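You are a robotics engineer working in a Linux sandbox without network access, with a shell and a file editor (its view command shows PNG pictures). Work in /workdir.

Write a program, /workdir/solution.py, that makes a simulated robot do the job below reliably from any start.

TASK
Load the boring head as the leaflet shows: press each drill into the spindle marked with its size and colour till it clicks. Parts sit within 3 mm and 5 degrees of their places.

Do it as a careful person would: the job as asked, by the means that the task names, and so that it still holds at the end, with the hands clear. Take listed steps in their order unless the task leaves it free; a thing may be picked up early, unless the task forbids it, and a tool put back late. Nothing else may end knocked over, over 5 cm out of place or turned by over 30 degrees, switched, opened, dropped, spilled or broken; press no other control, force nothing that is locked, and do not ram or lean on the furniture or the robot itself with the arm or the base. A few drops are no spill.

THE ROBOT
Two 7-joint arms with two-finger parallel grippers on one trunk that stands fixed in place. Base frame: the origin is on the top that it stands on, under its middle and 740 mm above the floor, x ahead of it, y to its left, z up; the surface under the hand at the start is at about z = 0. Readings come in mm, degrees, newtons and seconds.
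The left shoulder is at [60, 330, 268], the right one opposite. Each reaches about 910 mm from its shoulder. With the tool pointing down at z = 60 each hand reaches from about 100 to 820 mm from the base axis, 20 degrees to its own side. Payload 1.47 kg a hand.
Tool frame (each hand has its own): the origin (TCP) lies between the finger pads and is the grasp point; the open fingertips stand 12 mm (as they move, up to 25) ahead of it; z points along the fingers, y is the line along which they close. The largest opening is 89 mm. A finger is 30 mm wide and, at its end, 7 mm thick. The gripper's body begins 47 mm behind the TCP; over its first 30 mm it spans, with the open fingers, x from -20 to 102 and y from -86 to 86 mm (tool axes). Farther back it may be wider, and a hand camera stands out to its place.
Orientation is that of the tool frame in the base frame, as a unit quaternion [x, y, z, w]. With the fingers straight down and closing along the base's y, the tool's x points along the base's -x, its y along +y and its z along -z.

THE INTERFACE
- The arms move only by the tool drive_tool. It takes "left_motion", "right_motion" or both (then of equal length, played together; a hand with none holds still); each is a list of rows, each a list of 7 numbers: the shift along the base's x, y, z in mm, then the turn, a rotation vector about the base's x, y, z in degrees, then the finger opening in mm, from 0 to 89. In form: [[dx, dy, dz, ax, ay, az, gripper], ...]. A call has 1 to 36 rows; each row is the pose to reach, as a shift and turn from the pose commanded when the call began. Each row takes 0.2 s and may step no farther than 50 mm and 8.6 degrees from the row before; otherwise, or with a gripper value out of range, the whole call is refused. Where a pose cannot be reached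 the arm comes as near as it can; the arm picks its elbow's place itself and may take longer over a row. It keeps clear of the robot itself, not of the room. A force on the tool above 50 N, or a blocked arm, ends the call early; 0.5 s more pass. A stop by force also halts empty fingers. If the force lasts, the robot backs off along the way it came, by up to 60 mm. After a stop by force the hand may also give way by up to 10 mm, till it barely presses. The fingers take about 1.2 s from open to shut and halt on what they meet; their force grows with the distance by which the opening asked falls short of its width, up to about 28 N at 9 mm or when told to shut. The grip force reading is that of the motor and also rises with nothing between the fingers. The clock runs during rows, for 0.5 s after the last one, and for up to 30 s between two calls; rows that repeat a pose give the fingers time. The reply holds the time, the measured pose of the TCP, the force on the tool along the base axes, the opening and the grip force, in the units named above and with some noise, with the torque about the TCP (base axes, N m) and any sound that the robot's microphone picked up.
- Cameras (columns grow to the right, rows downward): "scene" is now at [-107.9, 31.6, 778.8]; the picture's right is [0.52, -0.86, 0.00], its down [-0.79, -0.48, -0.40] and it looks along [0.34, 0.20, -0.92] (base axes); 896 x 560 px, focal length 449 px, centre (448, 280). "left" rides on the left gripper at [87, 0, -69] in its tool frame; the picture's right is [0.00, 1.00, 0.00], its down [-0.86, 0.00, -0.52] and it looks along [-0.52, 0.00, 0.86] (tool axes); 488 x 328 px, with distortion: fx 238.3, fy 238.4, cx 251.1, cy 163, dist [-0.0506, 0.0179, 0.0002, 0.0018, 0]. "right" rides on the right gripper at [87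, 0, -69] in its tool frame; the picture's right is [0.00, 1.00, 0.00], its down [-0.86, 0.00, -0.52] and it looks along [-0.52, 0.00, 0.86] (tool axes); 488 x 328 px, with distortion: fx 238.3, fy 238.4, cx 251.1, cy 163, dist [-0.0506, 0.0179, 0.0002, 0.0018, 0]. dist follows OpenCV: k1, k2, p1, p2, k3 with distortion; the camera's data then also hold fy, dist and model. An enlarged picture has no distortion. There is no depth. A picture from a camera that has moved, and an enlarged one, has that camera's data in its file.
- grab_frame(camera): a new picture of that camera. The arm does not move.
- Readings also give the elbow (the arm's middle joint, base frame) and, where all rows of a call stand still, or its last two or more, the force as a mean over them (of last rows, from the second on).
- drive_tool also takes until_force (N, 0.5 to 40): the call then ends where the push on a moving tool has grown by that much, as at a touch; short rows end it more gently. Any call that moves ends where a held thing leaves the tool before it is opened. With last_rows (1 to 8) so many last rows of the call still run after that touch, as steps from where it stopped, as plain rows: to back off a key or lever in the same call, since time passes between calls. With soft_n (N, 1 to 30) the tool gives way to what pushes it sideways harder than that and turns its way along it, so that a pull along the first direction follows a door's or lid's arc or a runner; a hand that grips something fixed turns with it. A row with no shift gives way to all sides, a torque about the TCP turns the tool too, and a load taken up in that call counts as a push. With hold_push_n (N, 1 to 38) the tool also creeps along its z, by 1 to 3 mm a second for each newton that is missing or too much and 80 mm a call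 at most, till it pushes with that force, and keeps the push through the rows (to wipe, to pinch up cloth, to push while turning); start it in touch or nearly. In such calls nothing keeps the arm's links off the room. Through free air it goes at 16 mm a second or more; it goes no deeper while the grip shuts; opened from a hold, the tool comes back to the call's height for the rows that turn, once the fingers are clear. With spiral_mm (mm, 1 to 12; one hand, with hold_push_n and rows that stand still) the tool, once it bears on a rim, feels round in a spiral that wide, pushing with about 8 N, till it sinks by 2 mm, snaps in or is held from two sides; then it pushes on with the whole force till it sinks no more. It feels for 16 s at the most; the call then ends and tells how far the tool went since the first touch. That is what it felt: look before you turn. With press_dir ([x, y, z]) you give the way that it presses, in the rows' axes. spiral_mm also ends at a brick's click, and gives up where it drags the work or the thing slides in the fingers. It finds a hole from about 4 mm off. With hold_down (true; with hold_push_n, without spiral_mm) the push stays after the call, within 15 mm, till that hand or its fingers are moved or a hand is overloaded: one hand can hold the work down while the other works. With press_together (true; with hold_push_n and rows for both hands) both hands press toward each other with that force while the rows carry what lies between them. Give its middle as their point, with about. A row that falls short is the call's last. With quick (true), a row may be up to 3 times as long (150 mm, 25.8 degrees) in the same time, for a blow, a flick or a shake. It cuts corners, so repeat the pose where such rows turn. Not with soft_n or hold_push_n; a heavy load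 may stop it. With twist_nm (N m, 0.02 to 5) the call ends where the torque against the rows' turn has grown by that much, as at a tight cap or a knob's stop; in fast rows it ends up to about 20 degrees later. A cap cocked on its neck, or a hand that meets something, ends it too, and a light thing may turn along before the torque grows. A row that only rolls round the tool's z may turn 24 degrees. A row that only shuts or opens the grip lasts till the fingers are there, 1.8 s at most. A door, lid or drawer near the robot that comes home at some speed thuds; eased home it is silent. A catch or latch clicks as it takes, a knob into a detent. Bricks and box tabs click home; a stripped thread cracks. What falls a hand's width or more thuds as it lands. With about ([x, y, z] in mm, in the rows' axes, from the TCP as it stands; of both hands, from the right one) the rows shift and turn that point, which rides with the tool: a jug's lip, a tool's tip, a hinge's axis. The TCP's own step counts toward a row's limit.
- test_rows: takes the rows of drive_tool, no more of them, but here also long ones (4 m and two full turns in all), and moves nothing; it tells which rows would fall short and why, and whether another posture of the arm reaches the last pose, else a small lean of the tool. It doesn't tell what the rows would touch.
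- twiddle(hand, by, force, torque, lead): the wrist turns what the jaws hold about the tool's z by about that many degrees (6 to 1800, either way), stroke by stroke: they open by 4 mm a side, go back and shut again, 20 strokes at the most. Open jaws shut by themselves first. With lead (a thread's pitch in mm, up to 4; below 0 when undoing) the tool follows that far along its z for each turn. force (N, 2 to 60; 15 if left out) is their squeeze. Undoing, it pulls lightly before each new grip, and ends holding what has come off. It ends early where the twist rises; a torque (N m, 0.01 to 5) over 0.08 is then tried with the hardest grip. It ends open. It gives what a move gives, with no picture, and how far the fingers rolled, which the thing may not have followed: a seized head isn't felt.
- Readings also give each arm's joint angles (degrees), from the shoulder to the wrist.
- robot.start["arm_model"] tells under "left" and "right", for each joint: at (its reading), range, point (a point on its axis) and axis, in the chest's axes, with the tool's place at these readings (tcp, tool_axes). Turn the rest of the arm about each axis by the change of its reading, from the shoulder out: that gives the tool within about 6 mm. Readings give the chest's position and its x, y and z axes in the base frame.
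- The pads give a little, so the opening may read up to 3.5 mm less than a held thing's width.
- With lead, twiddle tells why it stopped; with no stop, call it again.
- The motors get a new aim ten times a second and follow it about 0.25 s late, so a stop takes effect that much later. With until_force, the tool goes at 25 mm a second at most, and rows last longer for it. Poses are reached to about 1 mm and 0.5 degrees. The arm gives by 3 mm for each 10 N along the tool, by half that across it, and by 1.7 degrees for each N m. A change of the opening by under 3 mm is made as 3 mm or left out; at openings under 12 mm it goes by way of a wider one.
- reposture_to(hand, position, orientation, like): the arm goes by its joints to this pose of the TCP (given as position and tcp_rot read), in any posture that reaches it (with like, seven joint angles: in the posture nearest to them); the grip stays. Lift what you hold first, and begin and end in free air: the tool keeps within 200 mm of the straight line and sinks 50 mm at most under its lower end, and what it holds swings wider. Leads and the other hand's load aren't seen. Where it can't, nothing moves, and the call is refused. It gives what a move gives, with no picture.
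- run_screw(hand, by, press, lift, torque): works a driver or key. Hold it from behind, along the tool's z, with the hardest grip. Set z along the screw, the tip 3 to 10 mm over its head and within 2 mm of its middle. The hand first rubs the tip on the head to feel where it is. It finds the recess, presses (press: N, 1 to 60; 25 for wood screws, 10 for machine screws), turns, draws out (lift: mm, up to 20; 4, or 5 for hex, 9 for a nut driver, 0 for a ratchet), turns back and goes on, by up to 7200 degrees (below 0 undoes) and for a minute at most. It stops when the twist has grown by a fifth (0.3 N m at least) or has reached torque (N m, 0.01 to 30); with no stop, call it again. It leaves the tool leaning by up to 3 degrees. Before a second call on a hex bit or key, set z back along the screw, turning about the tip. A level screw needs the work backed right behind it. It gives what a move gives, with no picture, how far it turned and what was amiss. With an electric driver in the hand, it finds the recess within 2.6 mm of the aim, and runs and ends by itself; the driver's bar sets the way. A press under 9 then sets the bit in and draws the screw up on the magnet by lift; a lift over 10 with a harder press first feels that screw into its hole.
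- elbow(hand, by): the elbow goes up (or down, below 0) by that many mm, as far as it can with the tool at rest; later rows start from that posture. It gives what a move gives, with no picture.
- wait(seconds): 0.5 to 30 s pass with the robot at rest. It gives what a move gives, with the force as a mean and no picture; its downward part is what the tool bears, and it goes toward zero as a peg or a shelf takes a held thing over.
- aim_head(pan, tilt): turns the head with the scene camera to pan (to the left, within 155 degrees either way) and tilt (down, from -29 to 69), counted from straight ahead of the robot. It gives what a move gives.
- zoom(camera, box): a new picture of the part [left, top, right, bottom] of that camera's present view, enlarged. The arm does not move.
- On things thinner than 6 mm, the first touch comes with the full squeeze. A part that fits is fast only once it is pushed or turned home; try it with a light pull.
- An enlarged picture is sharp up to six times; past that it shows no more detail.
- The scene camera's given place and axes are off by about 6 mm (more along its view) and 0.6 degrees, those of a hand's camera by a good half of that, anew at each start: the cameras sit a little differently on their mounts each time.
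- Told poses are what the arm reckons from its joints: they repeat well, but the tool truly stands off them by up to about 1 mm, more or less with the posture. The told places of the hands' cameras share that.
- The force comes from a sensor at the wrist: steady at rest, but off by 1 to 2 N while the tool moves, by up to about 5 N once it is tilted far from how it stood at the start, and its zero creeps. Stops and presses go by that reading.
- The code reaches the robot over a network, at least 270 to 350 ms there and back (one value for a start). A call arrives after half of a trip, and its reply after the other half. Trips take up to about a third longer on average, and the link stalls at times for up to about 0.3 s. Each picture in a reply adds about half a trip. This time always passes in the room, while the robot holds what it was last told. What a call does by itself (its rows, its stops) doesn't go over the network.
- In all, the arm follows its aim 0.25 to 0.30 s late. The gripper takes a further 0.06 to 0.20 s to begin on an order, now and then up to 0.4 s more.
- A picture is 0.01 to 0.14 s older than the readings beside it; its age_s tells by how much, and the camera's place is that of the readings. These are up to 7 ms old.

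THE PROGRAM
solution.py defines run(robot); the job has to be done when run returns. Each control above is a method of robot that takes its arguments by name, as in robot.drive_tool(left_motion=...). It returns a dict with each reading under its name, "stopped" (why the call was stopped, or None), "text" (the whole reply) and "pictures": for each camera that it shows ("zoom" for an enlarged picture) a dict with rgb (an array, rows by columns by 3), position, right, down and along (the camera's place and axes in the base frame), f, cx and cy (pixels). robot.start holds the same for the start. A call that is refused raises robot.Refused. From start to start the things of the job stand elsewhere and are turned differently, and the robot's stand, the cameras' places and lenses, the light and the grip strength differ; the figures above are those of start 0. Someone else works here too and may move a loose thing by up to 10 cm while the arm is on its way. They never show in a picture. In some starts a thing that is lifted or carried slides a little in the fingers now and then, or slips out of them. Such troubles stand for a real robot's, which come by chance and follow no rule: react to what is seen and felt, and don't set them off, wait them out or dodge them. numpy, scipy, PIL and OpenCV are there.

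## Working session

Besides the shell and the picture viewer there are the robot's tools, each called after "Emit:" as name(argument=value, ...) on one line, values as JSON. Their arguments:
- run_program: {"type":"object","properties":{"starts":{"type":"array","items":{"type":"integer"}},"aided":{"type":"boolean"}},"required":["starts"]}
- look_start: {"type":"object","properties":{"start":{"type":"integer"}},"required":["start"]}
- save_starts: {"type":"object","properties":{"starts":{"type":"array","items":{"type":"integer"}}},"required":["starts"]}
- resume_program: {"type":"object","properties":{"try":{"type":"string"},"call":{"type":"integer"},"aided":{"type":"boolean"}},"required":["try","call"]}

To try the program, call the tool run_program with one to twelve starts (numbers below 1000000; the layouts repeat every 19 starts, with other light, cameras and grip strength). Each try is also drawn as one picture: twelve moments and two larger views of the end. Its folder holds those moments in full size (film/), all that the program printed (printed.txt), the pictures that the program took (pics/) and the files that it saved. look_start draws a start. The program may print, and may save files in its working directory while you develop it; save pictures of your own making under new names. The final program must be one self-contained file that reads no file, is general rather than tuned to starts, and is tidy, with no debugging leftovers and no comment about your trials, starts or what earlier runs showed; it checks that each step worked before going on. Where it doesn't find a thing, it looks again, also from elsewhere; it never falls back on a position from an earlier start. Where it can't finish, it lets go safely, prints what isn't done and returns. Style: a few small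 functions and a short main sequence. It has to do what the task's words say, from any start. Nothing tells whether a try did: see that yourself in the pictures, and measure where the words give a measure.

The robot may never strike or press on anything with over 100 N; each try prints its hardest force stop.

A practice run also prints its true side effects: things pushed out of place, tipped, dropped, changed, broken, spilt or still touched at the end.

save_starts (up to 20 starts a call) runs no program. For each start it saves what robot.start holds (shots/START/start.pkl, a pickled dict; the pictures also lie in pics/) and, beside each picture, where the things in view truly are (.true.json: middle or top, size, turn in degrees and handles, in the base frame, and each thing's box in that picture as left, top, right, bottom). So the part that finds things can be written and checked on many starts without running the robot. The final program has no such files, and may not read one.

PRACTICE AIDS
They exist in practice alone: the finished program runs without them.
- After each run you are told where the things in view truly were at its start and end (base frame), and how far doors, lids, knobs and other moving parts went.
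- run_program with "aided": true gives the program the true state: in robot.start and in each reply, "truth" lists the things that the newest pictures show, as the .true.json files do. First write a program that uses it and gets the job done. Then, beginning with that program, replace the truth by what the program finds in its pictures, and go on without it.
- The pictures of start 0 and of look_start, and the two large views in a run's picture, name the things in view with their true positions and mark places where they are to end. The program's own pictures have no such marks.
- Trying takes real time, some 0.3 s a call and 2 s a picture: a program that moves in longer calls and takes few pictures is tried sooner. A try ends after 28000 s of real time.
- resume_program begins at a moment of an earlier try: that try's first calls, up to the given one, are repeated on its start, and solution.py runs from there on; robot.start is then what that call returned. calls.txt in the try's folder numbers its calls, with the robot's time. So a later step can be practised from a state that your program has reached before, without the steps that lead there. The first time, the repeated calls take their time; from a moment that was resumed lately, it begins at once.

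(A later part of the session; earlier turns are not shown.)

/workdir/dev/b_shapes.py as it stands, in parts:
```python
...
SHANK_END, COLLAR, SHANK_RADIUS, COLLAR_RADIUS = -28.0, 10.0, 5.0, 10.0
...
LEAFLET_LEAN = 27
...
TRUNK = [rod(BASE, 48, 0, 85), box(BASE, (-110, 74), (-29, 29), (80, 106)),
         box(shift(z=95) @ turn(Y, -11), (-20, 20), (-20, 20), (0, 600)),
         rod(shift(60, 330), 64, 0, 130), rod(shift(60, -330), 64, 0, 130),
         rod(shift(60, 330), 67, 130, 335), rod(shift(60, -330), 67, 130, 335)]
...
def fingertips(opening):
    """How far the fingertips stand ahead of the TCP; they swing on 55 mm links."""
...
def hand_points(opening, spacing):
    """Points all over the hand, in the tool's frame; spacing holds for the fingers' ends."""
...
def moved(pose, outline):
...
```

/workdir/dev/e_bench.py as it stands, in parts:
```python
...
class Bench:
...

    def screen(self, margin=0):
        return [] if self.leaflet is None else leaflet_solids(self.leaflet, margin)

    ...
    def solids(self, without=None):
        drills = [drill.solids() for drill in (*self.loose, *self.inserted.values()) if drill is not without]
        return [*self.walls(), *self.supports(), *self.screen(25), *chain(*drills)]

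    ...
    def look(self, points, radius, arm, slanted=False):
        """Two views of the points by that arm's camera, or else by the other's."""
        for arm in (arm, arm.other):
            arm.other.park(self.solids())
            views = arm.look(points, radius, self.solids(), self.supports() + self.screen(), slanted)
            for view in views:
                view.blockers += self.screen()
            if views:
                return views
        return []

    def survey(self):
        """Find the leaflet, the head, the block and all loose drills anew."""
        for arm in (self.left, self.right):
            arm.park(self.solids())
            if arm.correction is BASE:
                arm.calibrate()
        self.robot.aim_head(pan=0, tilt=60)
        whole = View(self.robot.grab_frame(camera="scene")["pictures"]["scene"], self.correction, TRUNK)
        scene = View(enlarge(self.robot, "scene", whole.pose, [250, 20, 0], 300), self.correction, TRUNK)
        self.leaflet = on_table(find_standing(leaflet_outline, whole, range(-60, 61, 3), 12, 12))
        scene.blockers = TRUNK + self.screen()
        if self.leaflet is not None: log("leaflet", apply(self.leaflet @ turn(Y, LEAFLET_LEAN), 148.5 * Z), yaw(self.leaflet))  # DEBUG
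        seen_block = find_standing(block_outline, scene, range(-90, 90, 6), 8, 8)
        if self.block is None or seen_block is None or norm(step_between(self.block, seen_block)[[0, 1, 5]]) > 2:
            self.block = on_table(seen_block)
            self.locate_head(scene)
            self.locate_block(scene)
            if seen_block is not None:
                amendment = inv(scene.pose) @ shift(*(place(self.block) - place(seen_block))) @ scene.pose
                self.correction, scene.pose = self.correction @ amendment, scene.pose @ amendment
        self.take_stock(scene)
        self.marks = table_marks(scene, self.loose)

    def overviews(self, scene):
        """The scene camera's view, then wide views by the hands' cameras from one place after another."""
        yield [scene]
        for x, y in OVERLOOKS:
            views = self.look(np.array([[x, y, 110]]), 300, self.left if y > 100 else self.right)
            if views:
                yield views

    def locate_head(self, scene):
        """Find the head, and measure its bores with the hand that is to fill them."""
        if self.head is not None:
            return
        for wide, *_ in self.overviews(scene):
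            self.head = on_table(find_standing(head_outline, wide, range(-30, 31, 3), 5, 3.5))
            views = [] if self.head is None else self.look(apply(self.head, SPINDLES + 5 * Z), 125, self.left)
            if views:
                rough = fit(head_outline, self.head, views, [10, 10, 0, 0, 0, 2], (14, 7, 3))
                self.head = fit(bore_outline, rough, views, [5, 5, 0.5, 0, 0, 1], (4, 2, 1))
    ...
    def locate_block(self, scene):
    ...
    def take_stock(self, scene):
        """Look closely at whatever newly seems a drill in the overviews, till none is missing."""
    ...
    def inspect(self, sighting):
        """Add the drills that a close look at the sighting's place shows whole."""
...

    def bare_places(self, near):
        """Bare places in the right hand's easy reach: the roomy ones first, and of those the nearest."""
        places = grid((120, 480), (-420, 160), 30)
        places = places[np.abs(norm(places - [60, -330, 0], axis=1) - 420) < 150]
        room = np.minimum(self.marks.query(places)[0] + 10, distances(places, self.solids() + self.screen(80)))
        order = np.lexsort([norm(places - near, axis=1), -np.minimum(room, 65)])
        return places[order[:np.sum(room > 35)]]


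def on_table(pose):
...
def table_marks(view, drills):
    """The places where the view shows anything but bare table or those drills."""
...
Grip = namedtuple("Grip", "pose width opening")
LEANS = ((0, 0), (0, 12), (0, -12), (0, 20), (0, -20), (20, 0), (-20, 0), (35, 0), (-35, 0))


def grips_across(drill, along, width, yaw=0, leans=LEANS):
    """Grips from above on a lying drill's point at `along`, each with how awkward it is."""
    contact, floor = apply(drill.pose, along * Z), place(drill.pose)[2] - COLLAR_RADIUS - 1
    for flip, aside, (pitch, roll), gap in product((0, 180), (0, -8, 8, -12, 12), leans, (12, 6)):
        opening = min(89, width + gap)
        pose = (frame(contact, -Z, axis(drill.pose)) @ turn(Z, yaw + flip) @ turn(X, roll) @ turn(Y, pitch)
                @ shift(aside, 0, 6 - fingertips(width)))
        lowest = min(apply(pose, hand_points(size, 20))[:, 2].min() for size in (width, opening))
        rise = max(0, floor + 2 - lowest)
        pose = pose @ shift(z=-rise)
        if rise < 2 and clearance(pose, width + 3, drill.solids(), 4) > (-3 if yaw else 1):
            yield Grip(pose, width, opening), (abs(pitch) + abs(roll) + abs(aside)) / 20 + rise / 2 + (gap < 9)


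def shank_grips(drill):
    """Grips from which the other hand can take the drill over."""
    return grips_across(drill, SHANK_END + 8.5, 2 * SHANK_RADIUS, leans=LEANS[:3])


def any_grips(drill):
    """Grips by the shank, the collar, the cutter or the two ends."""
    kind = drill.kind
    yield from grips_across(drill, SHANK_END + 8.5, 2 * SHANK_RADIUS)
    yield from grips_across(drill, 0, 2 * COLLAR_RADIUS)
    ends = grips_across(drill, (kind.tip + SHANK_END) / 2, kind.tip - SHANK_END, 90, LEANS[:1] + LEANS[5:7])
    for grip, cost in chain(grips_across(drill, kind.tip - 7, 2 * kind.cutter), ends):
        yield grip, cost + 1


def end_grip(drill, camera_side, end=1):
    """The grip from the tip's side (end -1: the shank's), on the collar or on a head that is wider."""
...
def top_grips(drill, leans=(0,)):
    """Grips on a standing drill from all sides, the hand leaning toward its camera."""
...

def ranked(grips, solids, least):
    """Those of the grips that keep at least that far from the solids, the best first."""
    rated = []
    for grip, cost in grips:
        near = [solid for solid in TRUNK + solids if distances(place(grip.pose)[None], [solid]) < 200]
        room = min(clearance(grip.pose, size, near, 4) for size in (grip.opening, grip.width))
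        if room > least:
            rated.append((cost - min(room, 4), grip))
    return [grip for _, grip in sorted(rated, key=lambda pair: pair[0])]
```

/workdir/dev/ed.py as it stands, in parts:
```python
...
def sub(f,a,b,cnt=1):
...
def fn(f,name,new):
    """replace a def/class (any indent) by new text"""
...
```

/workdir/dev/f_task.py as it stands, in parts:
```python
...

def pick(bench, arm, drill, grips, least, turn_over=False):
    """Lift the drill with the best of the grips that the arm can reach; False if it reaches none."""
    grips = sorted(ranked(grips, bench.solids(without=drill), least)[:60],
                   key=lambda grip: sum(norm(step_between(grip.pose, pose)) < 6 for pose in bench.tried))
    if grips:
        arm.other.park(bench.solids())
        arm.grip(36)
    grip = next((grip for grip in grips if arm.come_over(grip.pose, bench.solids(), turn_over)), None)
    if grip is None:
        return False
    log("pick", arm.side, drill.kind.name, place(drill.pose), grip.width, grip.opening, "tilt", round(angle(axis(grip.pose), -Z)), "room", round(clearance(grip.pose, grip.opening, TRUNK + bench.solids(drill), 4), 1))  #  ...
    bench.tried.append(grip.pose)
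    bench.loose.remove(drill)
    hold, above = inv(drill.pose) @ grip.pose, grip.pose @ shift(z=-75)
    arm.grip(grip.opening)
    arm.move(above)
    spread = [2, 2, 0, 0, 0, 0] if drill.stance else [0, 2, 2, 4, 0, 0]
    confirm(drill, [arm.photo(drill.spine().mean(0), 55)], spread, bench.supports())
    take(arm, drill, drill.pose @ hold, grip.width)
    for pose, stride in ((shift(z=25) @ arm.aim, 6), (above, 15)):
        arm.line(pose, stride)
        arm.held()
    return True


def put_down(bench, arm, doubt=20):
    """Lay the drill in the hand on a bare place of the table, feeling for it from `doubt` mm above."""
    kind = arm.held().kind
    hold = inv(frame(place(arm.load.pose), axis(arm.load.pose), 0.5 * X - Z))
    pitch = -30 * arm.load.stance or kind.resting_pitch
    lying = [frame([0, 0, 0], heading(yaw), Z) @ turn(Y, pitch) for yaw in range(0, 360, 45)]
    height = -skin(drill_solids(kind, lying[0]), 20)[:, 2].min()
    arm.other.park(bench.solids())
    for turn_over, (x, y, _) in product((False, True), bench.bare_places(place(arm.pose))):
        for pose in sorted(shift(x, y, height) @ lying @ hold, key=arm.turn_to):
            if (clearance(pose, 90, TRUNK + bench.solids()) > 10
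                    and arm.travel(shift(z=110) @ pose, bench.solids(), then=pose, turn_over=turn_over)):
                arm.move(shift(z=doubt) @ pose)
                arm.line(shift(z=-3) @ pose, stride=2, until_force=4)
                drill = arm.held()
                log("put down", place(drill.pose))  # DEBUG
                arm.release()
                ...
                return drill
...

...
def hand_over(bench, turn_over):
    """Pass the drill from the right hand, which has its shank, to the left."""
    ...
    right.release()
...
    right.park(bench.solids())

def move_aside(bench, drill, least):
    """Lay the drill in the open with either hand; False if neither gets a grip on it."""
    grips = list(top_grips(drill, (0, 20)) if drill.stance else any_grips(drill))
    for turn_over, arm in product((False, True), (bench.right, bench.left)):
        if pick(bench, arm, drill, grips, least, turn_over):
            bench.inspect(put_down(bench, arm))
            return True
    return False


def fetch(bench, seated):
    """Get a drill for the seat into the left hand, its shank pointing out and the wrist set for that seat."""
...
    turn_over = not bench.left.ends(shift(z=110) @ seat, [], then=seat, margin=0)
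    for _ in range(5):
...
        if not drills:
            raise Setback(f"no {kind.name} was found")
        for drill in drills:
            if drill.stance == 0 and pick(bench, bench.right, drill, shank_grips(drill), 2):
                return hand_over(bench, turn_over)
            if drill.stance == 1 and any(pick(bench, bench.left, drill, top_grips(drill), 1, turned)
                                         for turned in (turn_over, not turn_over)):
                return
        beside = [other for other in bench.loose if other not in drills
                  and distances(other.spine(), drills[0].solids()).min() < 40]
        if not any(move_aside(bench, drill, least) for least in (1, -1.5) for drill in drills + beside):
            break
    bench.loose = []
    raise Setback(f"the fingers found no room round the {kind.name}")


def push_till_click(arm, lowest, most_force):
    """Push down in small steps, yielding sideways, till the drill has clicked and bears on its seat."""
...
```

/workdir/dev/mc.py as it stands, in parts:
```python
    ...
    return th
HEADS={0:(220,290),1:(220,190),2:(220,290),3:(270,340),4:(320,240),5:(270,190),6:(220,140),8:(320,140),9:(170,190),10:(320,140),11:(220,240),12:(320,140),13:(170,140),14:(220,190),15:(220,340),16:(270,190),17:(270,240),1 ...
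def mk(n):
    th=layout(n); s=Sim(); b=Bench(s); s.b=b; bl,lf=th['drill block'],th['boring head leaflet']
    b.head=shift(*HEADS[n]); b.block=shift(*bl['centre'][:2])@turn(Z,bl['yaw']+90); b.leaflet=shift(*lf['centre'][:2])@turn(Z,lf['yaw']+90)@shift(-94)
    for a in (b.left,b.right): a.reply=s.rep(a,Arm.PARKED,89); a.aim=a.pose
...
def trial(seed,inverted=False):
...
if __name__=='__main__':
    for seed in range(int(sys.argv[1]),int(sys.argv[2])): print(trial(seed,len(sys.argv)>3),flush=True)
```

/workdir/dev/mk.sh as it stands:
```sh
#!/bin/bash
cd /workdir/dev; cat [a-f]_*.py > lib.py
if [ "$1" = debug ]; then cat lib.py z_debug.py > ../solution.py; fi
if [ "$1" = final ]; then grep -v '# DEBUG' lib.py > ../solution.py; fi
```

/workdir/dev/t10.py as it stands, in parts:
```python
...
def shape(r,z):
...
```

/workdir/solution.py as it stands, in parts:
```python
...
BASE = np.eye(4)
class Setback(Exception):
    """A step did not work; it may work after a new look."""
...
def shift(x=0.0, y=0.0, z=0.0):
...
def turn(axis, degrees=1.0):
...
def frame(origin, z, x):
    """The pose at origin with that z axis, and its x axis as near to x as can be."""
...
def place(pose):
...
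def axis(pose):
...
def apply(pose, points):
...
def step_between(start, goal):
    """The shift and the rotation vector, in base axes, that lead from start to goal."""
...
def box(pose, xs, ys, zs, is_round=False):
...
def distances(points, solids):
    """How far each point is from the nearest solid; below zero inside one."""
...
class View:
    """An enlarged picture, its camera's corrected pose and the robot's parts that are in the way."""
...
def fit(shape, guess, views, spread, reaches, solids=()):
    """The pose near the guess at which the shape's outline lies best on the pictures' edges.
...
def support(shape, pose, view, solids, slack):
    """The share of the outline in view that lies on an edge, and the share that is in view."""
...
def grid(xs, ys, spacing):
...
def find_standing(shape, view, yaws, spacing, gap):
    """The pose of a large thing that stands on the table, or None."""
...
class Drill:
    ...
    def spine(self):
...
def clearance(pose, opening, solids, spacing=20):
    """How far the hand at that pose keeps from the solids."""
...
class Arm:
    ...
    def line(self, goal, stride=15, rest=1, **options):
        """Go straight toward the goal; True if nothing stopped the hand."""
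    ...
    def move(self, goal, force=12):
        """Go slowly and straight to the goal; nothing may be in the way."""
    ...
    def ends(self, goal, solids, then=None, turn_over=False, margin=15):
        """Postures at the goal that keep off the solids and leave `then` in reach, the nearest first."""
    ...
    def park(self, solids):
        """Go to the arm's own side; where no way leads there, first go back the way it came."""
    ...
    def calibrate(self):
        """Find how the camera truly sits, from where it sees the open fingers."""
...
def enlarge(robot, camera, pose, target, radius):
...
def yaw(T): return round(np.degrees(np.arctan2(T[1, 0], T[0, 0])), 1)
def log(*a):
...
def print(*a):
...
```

View /workdir/runs/018_start59/film.png

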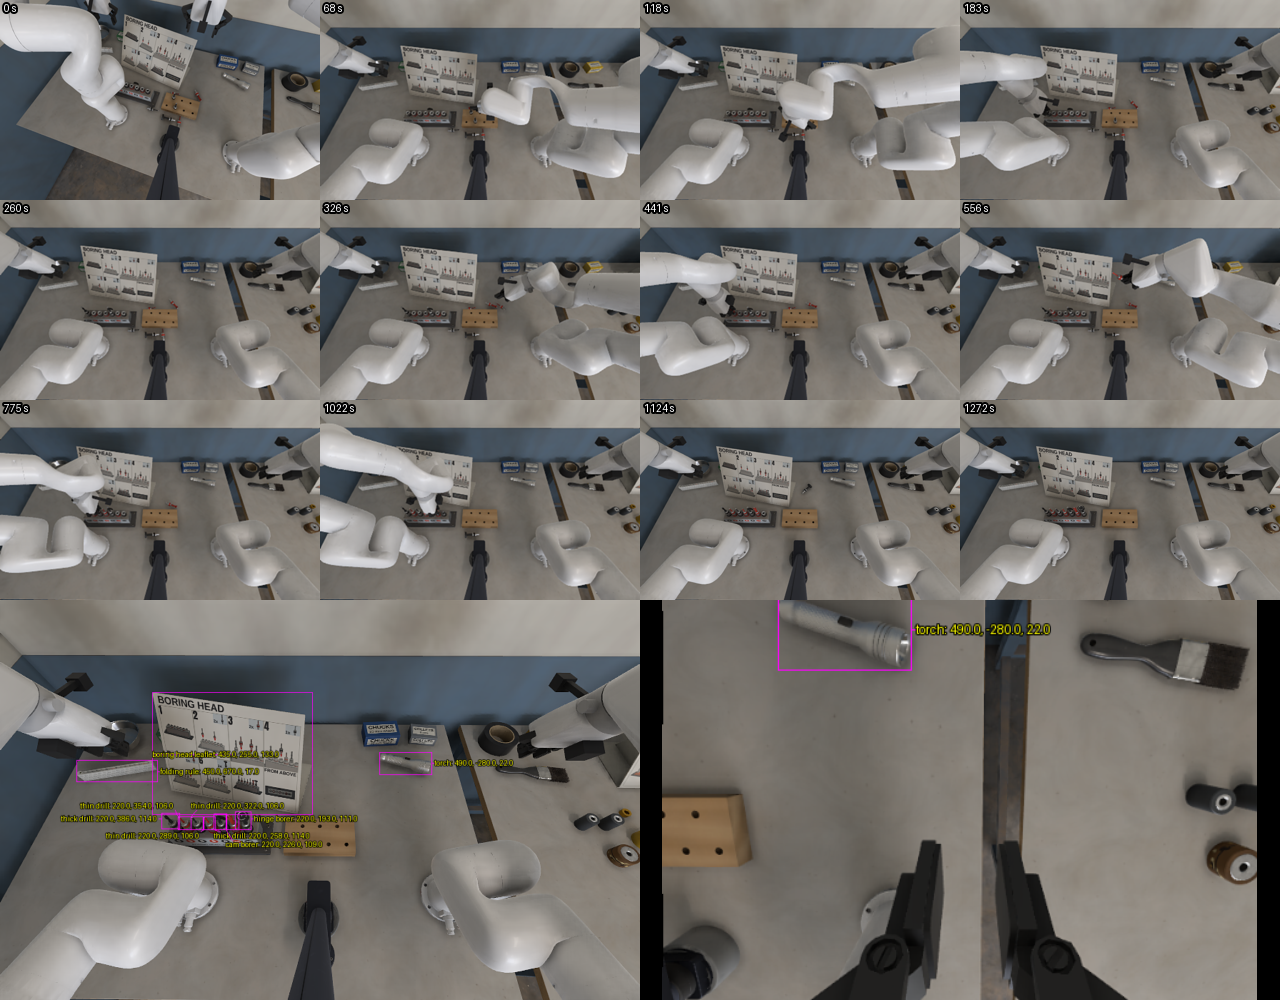

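```bash
cd /workdir/dev && pkill -f mc.py; mkdir -p old23 && cp [a-f]_*.py old23/ && python3 - <<'E'
from ed import *
fn('b_shapes.py','leaflet_solids','''
def leaflet_solids(pose):
    return [box(pose @ turn(Y, LEAFLET_LEAN), (-7, 175), (-220, 220), (0, 320))]
''')
sub('e_bench.py','''    def screen(self, margin=0):
        return [] if self.leaflet is None else leaflet_solids(self.leaflet, margin)''','''    def screen(self):
        return [] if self.leaflet is None else leaflet_solids(self.leaflet)''')
sub('e_bench.py','self.screen(25)','self.screen()')
fn('e_bench.py','survey','''
    def survey(self):
        """Find the leaflet, the head, the block and all loose drills anew."""
        for arm in (self.left, self.right):
            arm.park(self.solids())
            if arm.correction is BASE:
                arm.calibrate()
        scene = self.look_round()
        block = find_standing(block_outline, scene, range(-90, 90, 6), 8, 8)
        if self.block is None or block is None or norm(step_between(self.block, block)[[0, 1, 5]]) > 2:
            self.block = on_table(block)
            self.locate_head(scene)
            self.locate_block(scene)
            if block is not None:
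                self.align(scene, place(block) - place(self.block))
            scene = self.look_round()
        self.take_stock(scene)
        self.marks = table_marks(scene, self.loose)

    def look_round(self):
        """Find the leaflet with the scene camera; that camera's view of the table before it."""
        for arm in (self.left, self.right):
            arm.park(self.solids())
        for pan in (0, 20, -20):
            self.robot.aim_head(pan=pan, tilt=60)
            whole = View(self.robot.grab_frame(camera="scene")["pictures"]["scene"], self.correction, TRUNK)
            leaflet = on_table(find_standing(leaflet_outline, whole, range(-60, 61, 3), 12, 12))
            if leaflet is not None:
                self.leaflet = fit(leaflet_outline, leaflet, [whole], [10, 10, 0, 0, 0, 3], (10, 5, 3))
                log("leaflet", apply(self.leaflet, 93.5 * X), yaw(self.leaflet), support(leaflet_outline, self.leaflet, whole, [], 3))  # DEBUG
                break
        picture = enlarge(self.robot, "scene", whole.pose, [250, 20, 0], 300)
        return View(picture, self.correction, TRUNK + self.screen())

    def align(self, scene, offset):
        """Find how the scene camera truly sits, from where it sees the head and the block."""
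        def landmarks(eye):
            things = ((head_outline, self.head), (block_outline, self.block))
            return np.vstack([moved(pose, shape(apply(inv(pose), eye))) for shape, pose in things])

        seen = fit(landmarks, shift(*offset), [scene], [10, 10, 10, 0.7, 0.7, 0.7], (6, 3, 2))
        self.correction = self.correction @ inv(seen @ scene.pose) @ scene.pose
''')
sub('e_bench.py','''        for arm in (self.left, self.right):
            arm.park(self.solids())
            if arm.correction is BASE:
                arm.calibrate()
        scene = self.look_round()
''','''        scene = self.look_round()
        for arm in (self.left, self.right):
            if arm.correction is BASE:
                arm.calibrate()
''')
fn('e_bench.py','bare_places','''
    def bare_places(self):
        """Bare places in the right hand's easy reach: the roomy ones first, and of those the handiest."""
        places = grid((150, 480), (-420, 160), 30)
        places = places[np.abs(norm(places - [60, -330, 0], axis=1) - 430) < 150]
        room = np.min([self.marks.query(places)[0] + 10, distances(places, self.solids()),
                       distances(places + 100 * Z, TRUNK + self.screen()) - 60], axis=0)
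        order = np.lexsort([norm(places - [340, -150, 0], axis=1), -np.minimum(room, 65)])
        return places[order[:np.sum(room > 30)]]
''')
sub('f_task.py','bench.bare_places(place(arm.pose))','bench.bare_places()')
sub('e_bench.py','LEANS = ((0, 0), (0, 12), (0, -12), (0, 20), (0, -20), (20, 0), (-20, 0), (35, 0), (-35, 0))\n','')
fn('e_bench.py','grips_across','''
def grips_across(drill, along, width, pitches=(0, 20, -20, 35, -35, 50, -50), rolls=(0, 12, -12, 20, -20), yaw=0):
    """Grips from above on a lying drill's point at `along`, each with how awkward it is."""
    contact, floor = apply(drill.pose, along * Z), place(drill.pose)[2] - COLLAR_RADIUS - 1
    asides = (0, -4, 4, -8, 8) if yaw else (0, -8, 8, -12, 12)
    for flip, aside, pitch, roll, gap in product((0, 180), asides, pitches, rolls, (12, 6)):
        opening = min(89, width + gap)
        pose = (frame(contact, -Z, axis(drill.pose)) @ turn(Z, yaw + flip) @ turn(X, roll) @ turn(Y, pitch)
                @ shift(aside, 0, 6 - fingertips(width)))
        lowest = min(apply(pose, hand_points(size, 20))[:, 2].min() for size in (width, opening))
        rise = max(0, floor + 2 - lowest)
        pose = shift(z=rise) @ pose
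        if rise < 2 and clearance(pose, width + 3, drill.solids(), 4) > (-3 if yaw else 1):
            yield Grip(pose, width, opening), (abs(pitch) + abs(roll) + abs(aside)) / 20 + rise / 2 + (gap < 9)
''')
fn('e_bench.py','shank_grips','''
def shank_grips(drill):
    """Grips from which the other hand can take the drill over."""
    return grips_across(drill, SHANK_END + 8.5, 2 * SHANK_RADIUS, pitches=(0,), rolls=(0, 12, -12))
''')
fn('e_bench.py','any_grips','''
def side_grips(drill):
    """Grips by the shank, the collar or the cutter."""
    yield from grips_across(drill, SHANK_END + 8.5, 2 * SHANK_RADIUS)
    yield from grips_across(drill, 0, 2 * COLLAR_RADIUS)
    for grip, cost in grips_across(drill, drill.kind.tip - 7, 2 * drill.kind.cutter):
        yield grip, cost + 1


def lengthwise_grips(drill):
    """Grips with a finger on each end."""
    tip = drill.kind.tip
    return grips_across(drill, (tip + SHANK_END) / 2, tip - SHANK_END, pitches=(0, 20, -20), rolls=(0,), yaw=90)
''')
fn('e_bench.py','ranked','''
def ranked(grips, solids, least):
    """Those of the grips that keep at least that far from the solids, the best first."""
    rated = []
    for grip, cost in grips:
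        near = [solid for solid in TRUNK + solids if distances(place(grip.pose)[None], [solid]) < 200]
        room = min(clearance(grip.pose, size, near, 4) for size in (grip.opening, grip.width))
        wrist_room = distances(apply(grip.pose, np.outer([-60, -100, -150, -200], Z)), TRUNK).min()
        if room > least:
            rated.append((cost - min(room, 4) - min(wrist_room, 72), grip))
    return [grip for _, grip in sorted(rated, key=lambda pair: pair[0])]
''')
fn('f_task.py','move_aside','''
def move_aside(bench, drill, least):
    """Lay the drill in the open with either hand; False if neither gets a grip on it."""
    kinds = [top_grips(drill, (0, 20))] if drill.stance else [side_grips(drill), lengthwise_grips(drill)]
    for grips in (ranked(kind, bench.solids(without=drill), least) for kind in kinds):
        for turn_over, arm in product((False, True), (bench.right, bench.left)):
            if pick(bench, arm, drill, grips, turn_over):
                bench.inspect(put_down(bench, arm))
                return True
    return False
''')
sub('f_task.py','def pick(bench, arm, drill, grips, least, turn_over=False):','def pick(bench, arm, drill, grips, turn_over=False):')
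sub('f_task.py','''    grips = sorted(ranked(grips, bench.solids(without=drill), least)[:60],
                   key=lambda grip: sum(''','''    grips = sorted(grips[:60], key=lambda grip: sum(''')
fn('f_task.py','fetch','''
def fetch(bench, seated):
    """Get a drill for the seat into the left hand, its shank pointing out and the wrist set for that seat."""
    kind, seat = seated.kind, end_grip(seated, Y).pose
    turn_over = not bench.left.ends(shift(z=110) @ seat, [], then=seat, margin=0)
    for _ in range(5):
        drills = sorted((drill for drill in bench.loose if drill.kind is kind), key=lambda drill: -drill.stance)
        if not drills:
            raise Setback(f"no {kind.name} was found")
        for drill in drills:
            solids = bench.solids(without=drill)
            if drill.stance == 0 and pick(bench, bench.right, drill, ranked(shank_grips(drill), solids, 2)):
                return hand_over(bench, turn_over)
            grips = ranked(top_grips(drill), solids, 1) if drill.stance == 1 else []
            if any(pick(bench, bench.left, drill, grips, turned) for turned in (turn_over, not turn_over)):
                return
        beside = [other for other in bench.loose if other not in drills
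                  and distances(other.spine(), drills[0].solids()).min() < 40]
        if not any(move_aside(bench, drill, least) for least in (1, -1.5) for drill in drills + beside):
            break
    bench.loose = []
    raise Setback(f"the fingers found no room round the {kind.name}")
''')
sub('f_task.py','right.move(shift(*(-30 * axis(drill.pose))) @ right.pose @ shift(z=-70))','right.line(shift(*(-30 * axis(drill.pose))) @ right.pose @ shift(z=-70))')
sub('mc.py','9:(170,190)','9:(270,190)')
sub('mc.py',"@shift(-94)","@shift(-93.5)")
sub('mc.py',"for seed in range(int(sys.argv[1]),int(sys.argv[2])): print(trial(seed,len(sys.argv)>3),flush=True)","for seed in eval(sys.argv[1]): print(trial(seed,len(sys.argv)>2),flush=True)")
E
./mk.sh debug; python3 chk.py ../solution.py | grep -v 'unused local'; (python3 mc.py '20,29,38,54,63,71,99' > m1.out 2>&1 &) ; timeout 550 python3 mc.py '120,121,126,133,141,152,170' | cut -c1-260; cut -c1-260 m1.out
```

```text
unused globals {'sys', 'run'}
lines 1366 longest 243
120 L13 red 5 mm  [ 85.1 -52.3] [-0.6  0.8  0. ] ok 12s pick left  20.0 32.0 tilt 51 room 3.7 | pick right  10.0 22.0 tilt 0 room 35.0 T19
121 L14 red 5 mm  [83.6 50.4] [ 0.3 -1.   0. ] FAIL the fingers found no room round the red 5 mm drill 70s  T87
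126 L0 red 5 mm  [ 233.4 -180.2] [ 0.2 -1.   0. ] ok 2s pick right  10.0 22.0 tilt 0 room 25.2 T0
133 L8 black 5 m [ 129.8 -197.6] [0.1 1.  0. ] ok 6s pick right  20.0 32.0 tilt 20 room 50.7 | pick right  10.0 22.0 tilt 0 room 63.9 T0
141 L16 red 5 mm  [ 99.3 -46.8] [-0.1 -1.   0. ] ok 4s pick right  5.0 17.0 tilt 12 room 22.8 | pick right  10.0 22.0 tilt 0 room 28.2 T0
152 L9 red 15 mm [ 74.1 -20.9] [ 0.2 -1.  -0.1] FAIL the fingers found no room round the red 15 mm borer 4s  T0
170 L9 red 15 mm [ 385.1 -143.7] [ 1.  -0.2 -0.1] ok 4s pick right  10.0 16.0 tilt 20 room 2.2 | pick right  10.0 22.0 tilt 0 room 66.7 T1
20 L2 black 35  [78.  14.6] [-0.3 -0.9  0.1] FAIL the fingers found no room round the black 35 mm borer 25s  T22
29 L12 black 35  [ 80.  -87.4] [1.  0.1 0.1] ok 4s pick right  35.0 47.0 tilt 0 room 10.5 | pick right  10.0 22.0 tilt 0 room 26.4 T0
38 L2 red 5 mm  [320.9   1.9] [-1.  -0.2  0. ] ok 5s pick right  20.0 26.0 tilt 0 room 4.2 | pick right  10.0 22.0 tilt 0 room 70.2 T0
54 L0 red 5 mm  [ 82.6 -48.9] [-1.   0.3  0. ] ok 5s pick right  20.0 32.0 tilt 50 room 6.7 | pick right  10.0 22.0 tilt 0 room 57.0 T4
63 L10 black 5 m [ 83.3 -43.6] [-0.4  0.9  0. ] ok 15s pick left  20.0 32.0 tilt 50 room 14.6 | pick right  10.0 22.0 tilt 0 room 61.5 T29
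71 L18 black 35  [ 144.1 -151.9] [0.9 0.3 0.1] ok 9s pick right  20.0 32.0 tilt 12 room 60.8 | pick right  10.0 22.0 tilt 0 room 39.1 T0
99 L10 black 35  [119.3  46. ] [ 0.9 -0.4  0.1] ok 6s pick right  35.0 47.0 tilt 0 room 8.2 | pick right  10.0 22.0 tilt 0 room 15.0 T0
```

Emit:
run_program(starts=[87,88,90,91,92,93,94,97,101,103,104,108])

```text
start 87: the program ran to its end; ended at 882 s after 363 calls; force stops 0; side effects: none; picture: runs/024_start87/film.png
truly, at the start (base frame, mm): thick drill middle [192.0, -25.0, 55.0], turned -90.0 degrees; thin drill middle [172.0, 68.0, 10.0], turned -67.0 degrees; thin drill middle [257.0, 65.0, 10.0], turned -109.0 degrees; thin drill middle [119.0, 13.0, 10.0], turned -54.0 degrees; thick drill middle [248.0, 0.0, 55.0], turned -90.0 degrees; cam borer middle [336.0, -40.0, 10.0], turned 164.0 degrees; hinge borer middle [309.0, -142.0, 13.0], turned -7.0 degrees; boring head leaflet middle [492.0, 131.0, 133.0], turned -96.0 degrees; drill block middle [220.0, -50.0, 15.0], turned -90.0 degrees; torch middle [490.0, -330.0, 22.0], turned -110.0 degrees; chuck box middle [610.0, -260.0, 25.0], turned -86.0 degrees
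truly, at the end (base frame, mm): thick drill middle [220.0, 336.0, 114.0], turned -60.0 degrees; thin drill middle [220.0, 240.0, 106.0], turned -79.0 degrees; thin drill middle [220.0, 272.0, 106.0], turned -12.0 degrees; thin drill middle [220.0, 304.0, 106.0], turned -3.0 degrees; thick drill middle [220.0, 208.0, 114.0], turned -90.0 degrees; cam borer middle [220.0, 176.0, 109.0], turned -11.0 degrees; hinge borer middle [220.0, 143.0, 111.0], turned -90.0 degrees; torch middle [490.0, -330.0, 22.0], turned -110.0 degrees; folding rule middle [450.0, 620.0, 17.0], turned -78.0 degrees; boring head leaflet middle [492.0, 131.0, 133.0], turned -96.0 degrees; stop pin box middle [610.0, 480.0, 23.0], turned -95.0 degrees; collet box middle [610.0, -410.0, 20.0], turned -97.0 degrees
All seven drills are home.

start 88: the program ran to its end; ended at 1142 s after 474 calls; force stops 0; side effects: none; picture: runs/024_start88/film.png
truly, at the start (base frame, mm): thick drill middle [203.0, -113.0, 55.0], turned -113.0 degrees; thin drill middle [317.0, -139.0, 10.0], turned -45.0 degrees; thin drill middle [318.0, -316.0, 10.0], turned -33.0 degrees; thin drill middle [177.0, -33.0, 10.0], turned 32.0 degrees; thick drill middle [263.0, -112.0, 55.0], turned -113.0 degrees; cam borer middle [121.0, -51.0, 10.0], turned 138.0 degrees; hinge borer middle [85.0, -110.0, 13.0], turned 36.0 degrees; boring head leaflet middle [538.0, 74.0, 133.0], turned -69.0 degrees; torch middle [590.0, -430.0, 22.0], turned -110.0 degrees; drill block middle [218.0, -147.0, 15.0], turned -113.0 degrees; chuck box middle [710.0, -360.0, 25.0], turned -86.0 degrees; collet box middle [710.0, -510.0, 20.0], turned -97.0 degrees
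truly, at the end (base frame, mm): thick drill middle [320.0, 108.0, 114.0], turned -121.0 degrees; thin drill middle [320.0, 204.0, 106.0], turned -12.0 degrees; thin drill middle [320.0, 172.0, 106.0], turned -11.0 degrees; thin drill middle [320.0, 140.0, 106.0], turned 77.0 degrees; thick drill middle [320.0, 236.0, 114.0], turned -82.0 degrees; cam borer middle [320.0, 76.0, 109.0], turned -169.0 degrees; hinge borer middle [320.0, 43.0, 111.0], turned -75.0 degrees; folding rule middle [550.0, 520.0, 17.0], turned -78.0 degrees; torch middle [590.0, -430.0, 22.0], turned -110.0 degrees; drill block middle [218.0, -147.0, 15.0], turned -113.0 degrees
Spindle 2: the red 5 mm drill slipped out of the right hand.
Spindle 4: the right hand got no proper hold of the red 5 mm drill.
Spindle 6: the red 15 mm borer slipped out of the right hand.
Spindle 6: the red 15 mm borer slipped out of the right hand.
All seven drills are home.

start 90: the program ran to its end; ended at 1116 s after 451 calls; force stops 0; side effects: none; picture: runs/024_start90/film.png
truly, at the start (base frame, mm): thick drill middle [180.0, -37.0, 55.0], turned -96.0 degrees; thin drill middle [322.0, -212.0, 10.0], turned 45.0 degrees; thin drill middle [141.0, -21.0, 10.0], turned -88.0 degrees; thin drill middle [298.0, -4.0, 10.0], turned 142.0 degrees; thick drill middle [237.0, -17.0, 55.0], turned -96.0 degrees; cam borer middle [121.0, -140.0, 10.0], turned 165.0 degrees; hinge borer middle [102.0, -183.0, 13.0], turned 2.0 degrees; boring head leaflet middle [495.0, 128.0, 133.0], turned -95.0 degrees; torch middle [490.0, -380.0, 22.0], turned -110.0 degrees; chuck box middle [610.0, -310.0, 25.0], turned -86.0 degrees; collet box middle [610.0, -460.0, 20.0], turned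 -97.0 degrees; drill block middle [205.0, -64.0, 15.0], turned -96.0 degrees
truly, at the end (base frame, mm): thick drill middle [220.0, 158.0, 114.0], turned -97.0 degrees; thin drill middle [220.0, 254.0, 106.0], turned 0.0 degrees; thin drill middle [220.0, 222.0, 106.0], turned -76.0 degrees; thin drill middle [220.0, 190.0, 106.0], turned 42.0 degrees; thick drill middle [220.0, 286.0, 114.0], turned -61.0 degrees; cam borer middle [220.0, 126.0, 109.0], turned -12.0 degrees; hinge borer middle [220.0, 94.0, 111.0], turned -91.0 degrees; torch middle [490.0, -380.0, 22.0], turned -110.0 degrees; folding rule middle [450.0, 570.0, 17.0], turned -78.0 degrees; boring head leaflet middle [495.0, 128.0, 133.0], turned -95.0 degrees; stop pin box middle [610.0, 430.0, 23.0], turned -95.0 degrees; collet box middle [610.0, -460.0, 20.0], turned -97.0 degrees
Spindle 4: the red 5 mm drill slipped out of the right hand.
Spindle 3: the right hand got no proper hold of the black 5 mm drill.
Spindle 7: the black 35 mm borer slipped out of the right hand.
All seven drills are home.

start 91: the program ran to its end; ended at 823 s after 343 calls; force stops 0; side effects: none; picture: runs/024_start91/film.png
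truly, at the start (base frame, mm): thick drill middle [212.0, 109.0, 55.0], turned -86.0 degrees; thin drill middle [114.0, 70.0, 10.0], turned 64.0 degrees; thin drill middle [315.0, -9.0, 10.0], turned -106.0 degrees; thin drill middle [313.0, 102.0, 10.0], turned -106.0 degrees; thick drill middle [265.0, 137.0, 55.0], turned -86.0 degrees; cam borer middle [326.0, 55.0, 10.0], turned -52.0 degrees; hinge borer middle [117.0, -46.0, 13.0], turned -173.0 degrees; boring head leaflet middle [510.0, 250.0, 133.0], turned -96.0 degrees; stop pin box middle [610.0, 580.0, 23.0], turned -95.0 degrees; drill block middle [241.0, 86.0, 15.0], turned -86.0 degrees; folding rule middle [450.0, 720.0, 17.0], turned -78.0 degrees; chuck box middle [610.0, -160.0, 25.0], turned -86.0 degrees; torch middle [490.0, -230.0, 22.0], turned -110.0 degrees
truly, at the end (base frame, mm): thick drill middle [220.0, 308.0, 114.0], turned -56.0 degrees; thin drill middle [220.0, 404.0, 106.0], turned -2.0 degrees; thin drill middle [220.0, 372.0, 106.0], turned -1.0 degrees; thin drill middle [220.0, 340.0, 106.0], turned -13.0 degrees; thick drill middle [220.0, 436.0, 114.0], turned -86.0 degrees; cam borer middle [220.0, 276.0, 109.0], turned -12.0 degrees; hinge borer middle [220.0, 245.0, 111.0], turned -89.0 degrees; boring head leaflet middle [510.0, 250.0, 133.0], turned -96.0 degrees; torch middle [490.0, -230.0, 22.0], turned -110.0 degrees; small roller middle [270.0, -730.0, 24.0], turned -90.0 degrees; paint brush middle [460.0, -650.0, 8.0], turned -98.0 degrees; duct tape middle [590.0, -570.0, 24.0], turned -90.0 degrees; folding rule middle [450.0, 720.0, 17.0], turned -78.0 degrees
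All seven drills are home.

start 92: the program ran to its end; ended at 950 s after 397 calls; force stops 0; side effects: none; picture: runs/024_start92/film.png
truly, at the start (base frame, mm): thick drill middle [242.0, -75.0, 55.0], turned -90.0 degrees; thin drill middle [147.0, -10.0, 10.0], turned 94.0 degrees; thin drill middle [156.0, -204.0, 10.0], turned -23.0 degrees; thin drill middle [377.0, -161.0, 10.0], turned -149.0 degrees; thick drill middle [297.0, -50.0, 55.0], turned -90.0 degrees; cam borer middle [283.0, -243.0, 10.0], turned -79.0 degrees; hinge borer middle [347.0, -18.0, 13.0], turned 2.0 degrees; boring head leaflet middle [505.0, 131.0, 133.0], turned -98.0 degrees; drill block middle [270.0, -100.0, 15.0], turned -90.0 degrees; torch middle [540.0, -380.0, 22.0], turned -110.0 degrees
truly, at the end (base frame, mm): thick drill middle [270.0, 286.0, 114.0], turned -89.0 degrees; thin drill middle [270.0, 254.0, 106.0], turned 12.0 degrees; thin drill middle [270.0, 222.0, 106.0], turned 27.0 degrees; thin drill middle [270.0, 190.0, 106.0], turned 145.0 degrees; thick drill middle [270.0, 158.0, 114.0], turned -90.0 degrees; cam borer middle [270.0, 126.0, 109.0], turned -6.0 degrees; hinge borer middle [270.0, 93.0, 111.0], turned -91.0 degrees; torch middle [540.0, -380.0, 22.0], turned -110.0 degrees; folding rule middle [500.0, 570.0, 17.0], turned -78.0 degrees; boring head leaflet middle [505.0, 131.0, 133.0], turned -98.0 degrees
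Spindle 4: the right hand got no proper hold of the red 5 mm drill.
All seven drills are home.

start 93: the program ran to its end; ended at 841 s after 361 calls; force stops 0; side effects: none; picture: runs/024_start93/film.png
truly, at the start (base frame, mm): thick drill middle [316.0, -16.0, 55.0], turned -111.0 degrees; thin drill middle [363.0, -164.0, 10.0], turned 16.0 degrees; thin drill middle [172.0, -181.0, 10.0], turned -91.0 degrees; thin drill middle [187.0, -125.0, 10.0], turned 83.0 degrees; thick drill middle [376.0, -12.0, 55.0], turned -111.0 degrees; cam borer middle [173.0, 75.0, 10.0], turned -142.0 degrees; hinge borer middle [276.0, -168.0, 13.0], turned -77.0 degrees; boring head leaflet middle [574.0, 97.0, 133.0], turned -98.0 degrees; drill block middle [333.0, -49.0, 15.0], turned -111.0 degrees; torch middle [540.0, -330.0, 22.0], turned -110.0 degrees
truly, at the end (base frame, mm): thick drill middle [270.0, 336.0, 114.0], turned -80.0 degrees; thin drill middle [270.0, 240.0, 106.0], turned -13.0 degrees; thin drill middle [270.0, 272.0, 106.0], turned 12.0 degrees; thin drill middle [270.0, 304.0, 106.0], turned 2.0 degrees; thick drill middle [270.0, 208.0, 114.0], turned -110.0 degrees; cam borer middle [270.0, 176.0, 109.0], turned -12.0 degrees; hinge borer middle [270.0, 143.0, 111.0], turned -90.0 degrees; torch middle [540.0, -330.0, 22.0], turned -110.0 degrees; folding rule middle [500.0, 620.0, 17.0], turned -78.0 degrees
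All seven drills are home.

start 94: the program ran to its end; ended at 901 s after 374 calls; force stops 0; side effects: none; picture: runs/024_start94/film.png
truly, at the start (base frame, mm): thick drill middle [314.0, -51.0, 55.0], turned -86.0 degrees; thin drill middle [183.0, -251.0, 10.0], turned 9.0 degrees; thin drill middle [238.0, -219.0, 10.0], turned -6.0 degrees; thin drill middle [186.0, 25.0, 10.0], turned -123.0 degrees; thick drill middle [367.0, -22.0, 55.0], turned -86.0 degrees; cam borer middle [248.0, -264.0, 10.0], turned -51.0 degrees; hinge borer middle [345.0, 66.0, 13.0], turned 102.0 degrees; boring head leaflet middle [598.0, 133.0, 133.0], turned -90.0 degrees; drill block middle [343.0, -74.0, 15.0], turned -86.0 degrees; stop pin box middle [660.0, 430.0, 23.0], turned -95.0 degrees
truly, at the end (base frame, mm): thick drill middle [270.0, 158.0, 114.0], turned -85.0 degrees; thin drill middle [270.0, 190.0, 106.0], turned 13.0 degrees; thin drill middle [270.0, 222.0, 106.0], turned -11.0 degrees; thin drill middle [270.0, 254.0, 106.0], turned 0.0 degrees; thick drill middle [270.0, 286.0, 114.0], turned -83.0 degrees; cam borer middle [270.0, 126.0, 109.0], turned -11.0 degrees; hinge borer middle [270.0, 93.0, 111.0], turned 167.0 degrees; torch middle [540.0, -380.0, 22.0], turned -110.0 degrees; folding rule middle [500.0, 570.0, 17.0], turned -78.0 degrees
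All seven drills are home.

start 97: the program ran to its end; ended at 937 s after 400 calls; force stops 0; side effects: none; picture: runs/024_start97/film.png
truly, at the start (base frame, mm): thick drill middle [193.0, 25.0, 55.0], turned -90.0 degrees; thin drill middle [286.0, 57.0, 10.0], turned 105.0 degrees; thin drill middle [152.0, 144.0, 10.0], turned -176.0 degrees; thin drill middle [131.0, -18.0, 10.0], turned -175.0 degrees; thick drill middle [248.0, 50.0, 55.0], turned -90.0 degrees; cam borer middle [320.0, -82.0, 10.0], turned -65.0 degrees; hinge borer middle [127.0, 42.0, 13.0], turned -175.0 degrees; boring head leaflet middle [448.0, 230.0, 133.0], turned -99.0 degrees; drill block middle [220.0, 0.0, 15.0], turned -90.0 degrees; folding rule middle [450.0, 670.0, 17.0], turned -78.0 degrees; chuck box middle [610.0, -210.0, 25.0], turned -86.0 degrees; stop pin box middle [610.0, 530.0, 23.0], turned -95.0 degrees; torch middle [490.0, -280.0, 22.0], turned -110.0 degrees
truly, at the end (base frame, mm): thick drill middle [220.0, 386.0, 114.0], turned -59.0 degrees; thin drill middle [220.0, 290.0, 106.0], turned -44.0 degrees; thin drill middle [220.0, 322.0, 106.0], turned 78.0 degrees; thin drill middle [220.0, 354.0, 106.0], turned 34.0 degrees; thick drill middle [220.0, 258.0, 114.0], turned -56.0 degrees; cam borer middle [220.0, 226.0, 109.0], turned -23.0 degrees; hinge borer middle [220.0, 193.0, 111.0], turned -103.0 degrees; boring head leaflet middle [448.0, 230.0, 133.0], turned -99.0 degrees; torch middle [490.0, -280.0, 22.0], turned -110.0 degrees; folding rule middle [450.0, 670.0, 17.0], turned -78.0 degrees
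All seven drills are home.

start 101: the program ran to its end; ended at 916 s after 390 calls; force stops 0; side effects: none; picture: runs/024_start101/film.png
truly, at the start (base frame, mm): thick drill middle [221.0, -141.0, 55.0], turned -88.0 degrees; thin drill middle [225.0, -328.0, 10.0], turned -48.0 degrees; thin drill middle [131.0, -27.0, 10.0], turned -123.0 degrees; thin drill middle [252.0, 6.0, 18.0], turned -15.0 degrees; thick drill middle [275.0, -114.0, 55.0], turned -88.0 degrees; cam borer middle [336.0, -176.0, 10.0], turned 18.0 degrees; hinge borer middle [285.0, -280.0, 13.0], turned 104.0 degrees; boring head leaflet middle [533.0, 94.0, 133.0], turned -88.0 degrees; torch middle [490.0, -430.0, 22.0], turned -110.0 degrees; chuck box middle [610.0, -360.0, 25.0], turned -86.0 degrees; collet box middle [610.0, -510.0, 20.0], turned -97.0 degrees; drill block middle [249.0, -165.0, 15.0], turned -88.0 degrees; duct tape middle [590.0, -770.0, 24.0], turned -90.0 degrees
truly, at the end (base frame, mm): thick drill middle [220.0, 108.0, 114.0], turned -87.0 degrees; thin drill middle [220.0, 204.0, 106.0], turned -12.0 degrees; thin drill middle [220.0, 172.0, 106.0], turned -12.0 degrees; thin drill middle [220.0, 140.0, 106.0], turned 1.0 degrees; thick drill middle [220.0, 236.0, 114.0], turned -57.0 degrees; cam borer middle [220.0, 76.0, 109.0], turned -11.0 degrees; hinge borer middle [220.0, 43.0, 111.0], turned -90.0 degrees; folding rule middle [450.0, 520.0, 17.0], turned -78.0 degrees; torch middle [490.0, -430.0, 22.0], turned -110.0 degrees; drill block middle [249.0, -165.0, 15.0], turned -88.0 degrees; steel parts dish middle [580.0, 560.0, 21.0], turned -90.0 degrees; stop pin box middle [610.0, 380.0, 23.0], turned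 -95.0 degrees; chuck box middle [610.0, -360.0, 25.0], turned -86.0 degrees
All seven drills are home.

start 103: the program ran to its end; ended at 1134 s after 352 calls; force stops 0; side effects: none; picture: runs/024_start103/film.png
truly, at the start (base frame, mm): thick drill middle [293.0, -125.0, 55.0], turned -90.0 degrees; thin drill middle [195.0, -188.0, 10.0], turned -175.0 degrees; thin drill middle [197.0, -80.0, 10.0], turned -35.0 degrees; thin drill middle [329.0, -35.0, 10.0], turned -97.0 degrees; thick drill middle [348.0, -100.0, 55.0], turned -90.0 degrees; cam borer middle [240.0, -138.0, 10.0], turned 133.0 degrees; hinge borer middle [392.0, -82.0, 13.0], turned 164.0 degrees; drill block middle [320.0, -150.0, 15.0], turned -90.0 degrees; boring head leaflet middle [581.0, -42.0, 133.0], turned -83.0 degrees
truly, at the end (base frame, mm): thick drill middle [320.0, 107.0, 114.0], turned -90.0 degrees; thin drill middle [320.0, 204.0, 106.0], turned 11.0 degrees; thin drill middle [197.0, -80.0, 10.0], turned -35.0 degrees; thin drill middle [329.0, -35.0, 10.0], turned -97.0 degrees; thick drill middle [320.0, 236.0, 114.0], turned -90.0 degrees; cam borer middle [240.0, -138.0, 10.0], turned 133.0 degrees; hinge borer middle [412.0, -292.0, 13.0], turned -135.0 degrees; folding rule middle [550.0, 520.0, 17.0], turned -78.0 degrees; drill block middle [320.0, -150.0, 15.0], turned -90.0 degrees; torch middle [590.0, -430.0, 22.0], turned -110.0 degrees
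Spindle 4: the fingers found no room round the red 5 mm drill.
Spindle 4: the fingers found no room round the red 5 mm drill.
Spindle 4: the fingers found no room round the red 5 mm drill.
Spindle 4: the fingers found no room round the red 5 mm drill.
Spindle 4: the fingers found no room round the red 5 mm drill.
Spindle 4: the fingers found no room round the red 5 mm drill.
Spindle 4: the fingers found no room round the red 5 mm drill.
Spindle 4: the fingers found no room round the red 5 mm drill.
Spindle 4: the fingers found no room round the red 5 mm drill.
Spindle 4: the fingers found no room round the red 5 mm drill.
Not done: the red 5 mm drill is not home in spindle 4.
Not done: the black 5 mm drill is not home in spindle 3.
Not done: the red 15 mm borer is not home in spindle 6.
Not done: the black 35 mm borer is not home in spindle 7.

start 104: the program ran to its end; ended at 927 s after 409 calls; force stops 0; side effects: none; picture: runs/024_start104/film.png
truly, at the start (base frame, mm): thick drill middle [128.0, -65.0, 55.0], turned -81.0 degrees; thin drill middle [248.0, -35.0, 10.0], turned 46.0 degrees; thin drill middle [230.0, -81.0, 10.0], turned 88.0 degrees; thin drill middle [237.0, 14.0, 10.0], turned -40.0 degrees; thick drill middle [178.0, -32.0, 55.0], turned -81.0 degrees; cam borer middle [261.0, -122.0, 10.0], turned 113.0 degrees; hinge borer middle [131.0, 35.0, 13.0], turned -90.0 degrees; boring head leaflet middle [452.0, 106.0, 133.0], turned -101.0 degrees; drill block middle [159.0, -86.0, 15.0], turned -81.0 degrees; torch middle [540.0, -380.0, 22.0], turned -110.0 degrees; stop pin box middle [660.0, 430.0, 23.0], turned -95.0 degrees; chuck box middle [660.0, -310.0, 25.0], turned -86.0 degrees
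truly, at the end (base frame, mm): thick drill middle [270.0, 158.0, 114.0], turned -80.0 degrees; thin drill middle [270.0, 254.0, 106.0], turned -35.0 degrees; thin drill middle [270.0, 222.0, 106.0], turned -1.0 degrees; thin drill middle [270.0, 190.0, 106.0], turned -56.0 degrees; thick drill middle [270.0, 286.0, 114.0], turned -80.0 degrees; cam borer middle [270.0, 126.0, 109.0], turned -44.0 degrees; hinge borer middle [270.0, 93.0, 111.0], turned -167.0 degrees; torch middle [540.0, -380.0, 22.0], turned -110.0 degrees; folding rule middle [500.0, 570.0, 17.0], turned -78.0 degrees; boring head leaflet middle [452.0, 106.0, 133.0], turned -101.0 degrees
All seven drills are home.

start 108: the program ran to its end; ended at 1232 s after 499 calls; force stops 0; side effects: none; picture: runs/024_start108/film.png
truly, at the start (base frame, mm): thick drill middle [142.0, -125.0, 55.0], turned -90.0 degrees; thin drill middle [142.0, -225.0, 47.0], turned 125.0 degrees; thin drill middle [252.0, -127.0, 10.0], turned 58.0 degrees; thin drill middle [115.0, -31.0, 10.0], turned 167.0 degrees; thick drill middle [197.0, -100.0, 55.0], turned -90.0 degrees; hinge borer middle [35.0, -179.0, 13.0], turned 32.0 degrees; boring head leaflet middle [482.0, 26.0, 133.0], turned -87.0 degrees; torch middle [440.0, -430.0, 22.0], turned -110.0 degrees; collet box middle [560.0, -510.0, 20.0], turned -97.0 degrees; chuck box middle [560.0, -360.0, 25.0], turned -86.0 degrees; drill block middle [170.0, -150.0, 15.0], turned -90.0 degrees
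truly, at the end (base frame, mm): thick drill middle [170.0, 236.0, 114.0], turned 149.0 degrees; thin drill middle [170.0, 140.0, 106.0], turned -122.0 degrees; thin drill middle [170.0, 172.0, 106.0], turned 180.0 degrees; thin drill middle [170.0, 204.0, 106.0], turned 168.0 degrees; thick drill middle [170.0, 108.0, 114.0], turned -90.0 degrees; cam borer middle [170.0, 76.0, 109.0], turned 11.0 degrees; hinge borer middle [170.0, 44.0, 111.0], turned -91.0 degrees; folding rule middle [400.0, 520.0, 17.0], turned -78.0 degrees; torch middle [440.0, -430.0, 22.0], turned -110.0 degrees; stop pin box middle [560.0, 380.0, 23.0], turned -95.0 degrees; chuck box middle [560.0, -360.0, 25.0], turned -86.0 degrees; steel parts dish middle [530.0, 560.0, 21.0], turned -90.0 degrees; collet box middle [560.0, -510.0, 20.0], turned -97.0 degrees; drill block middle [170.0, -150.0, 15.0], turned -90.0 degrees
Spindle 2: the right hand was stopped on its way.
Spindle 4: the red 5 mm drill slipped out of the right hand.
All seven drills are home.
```

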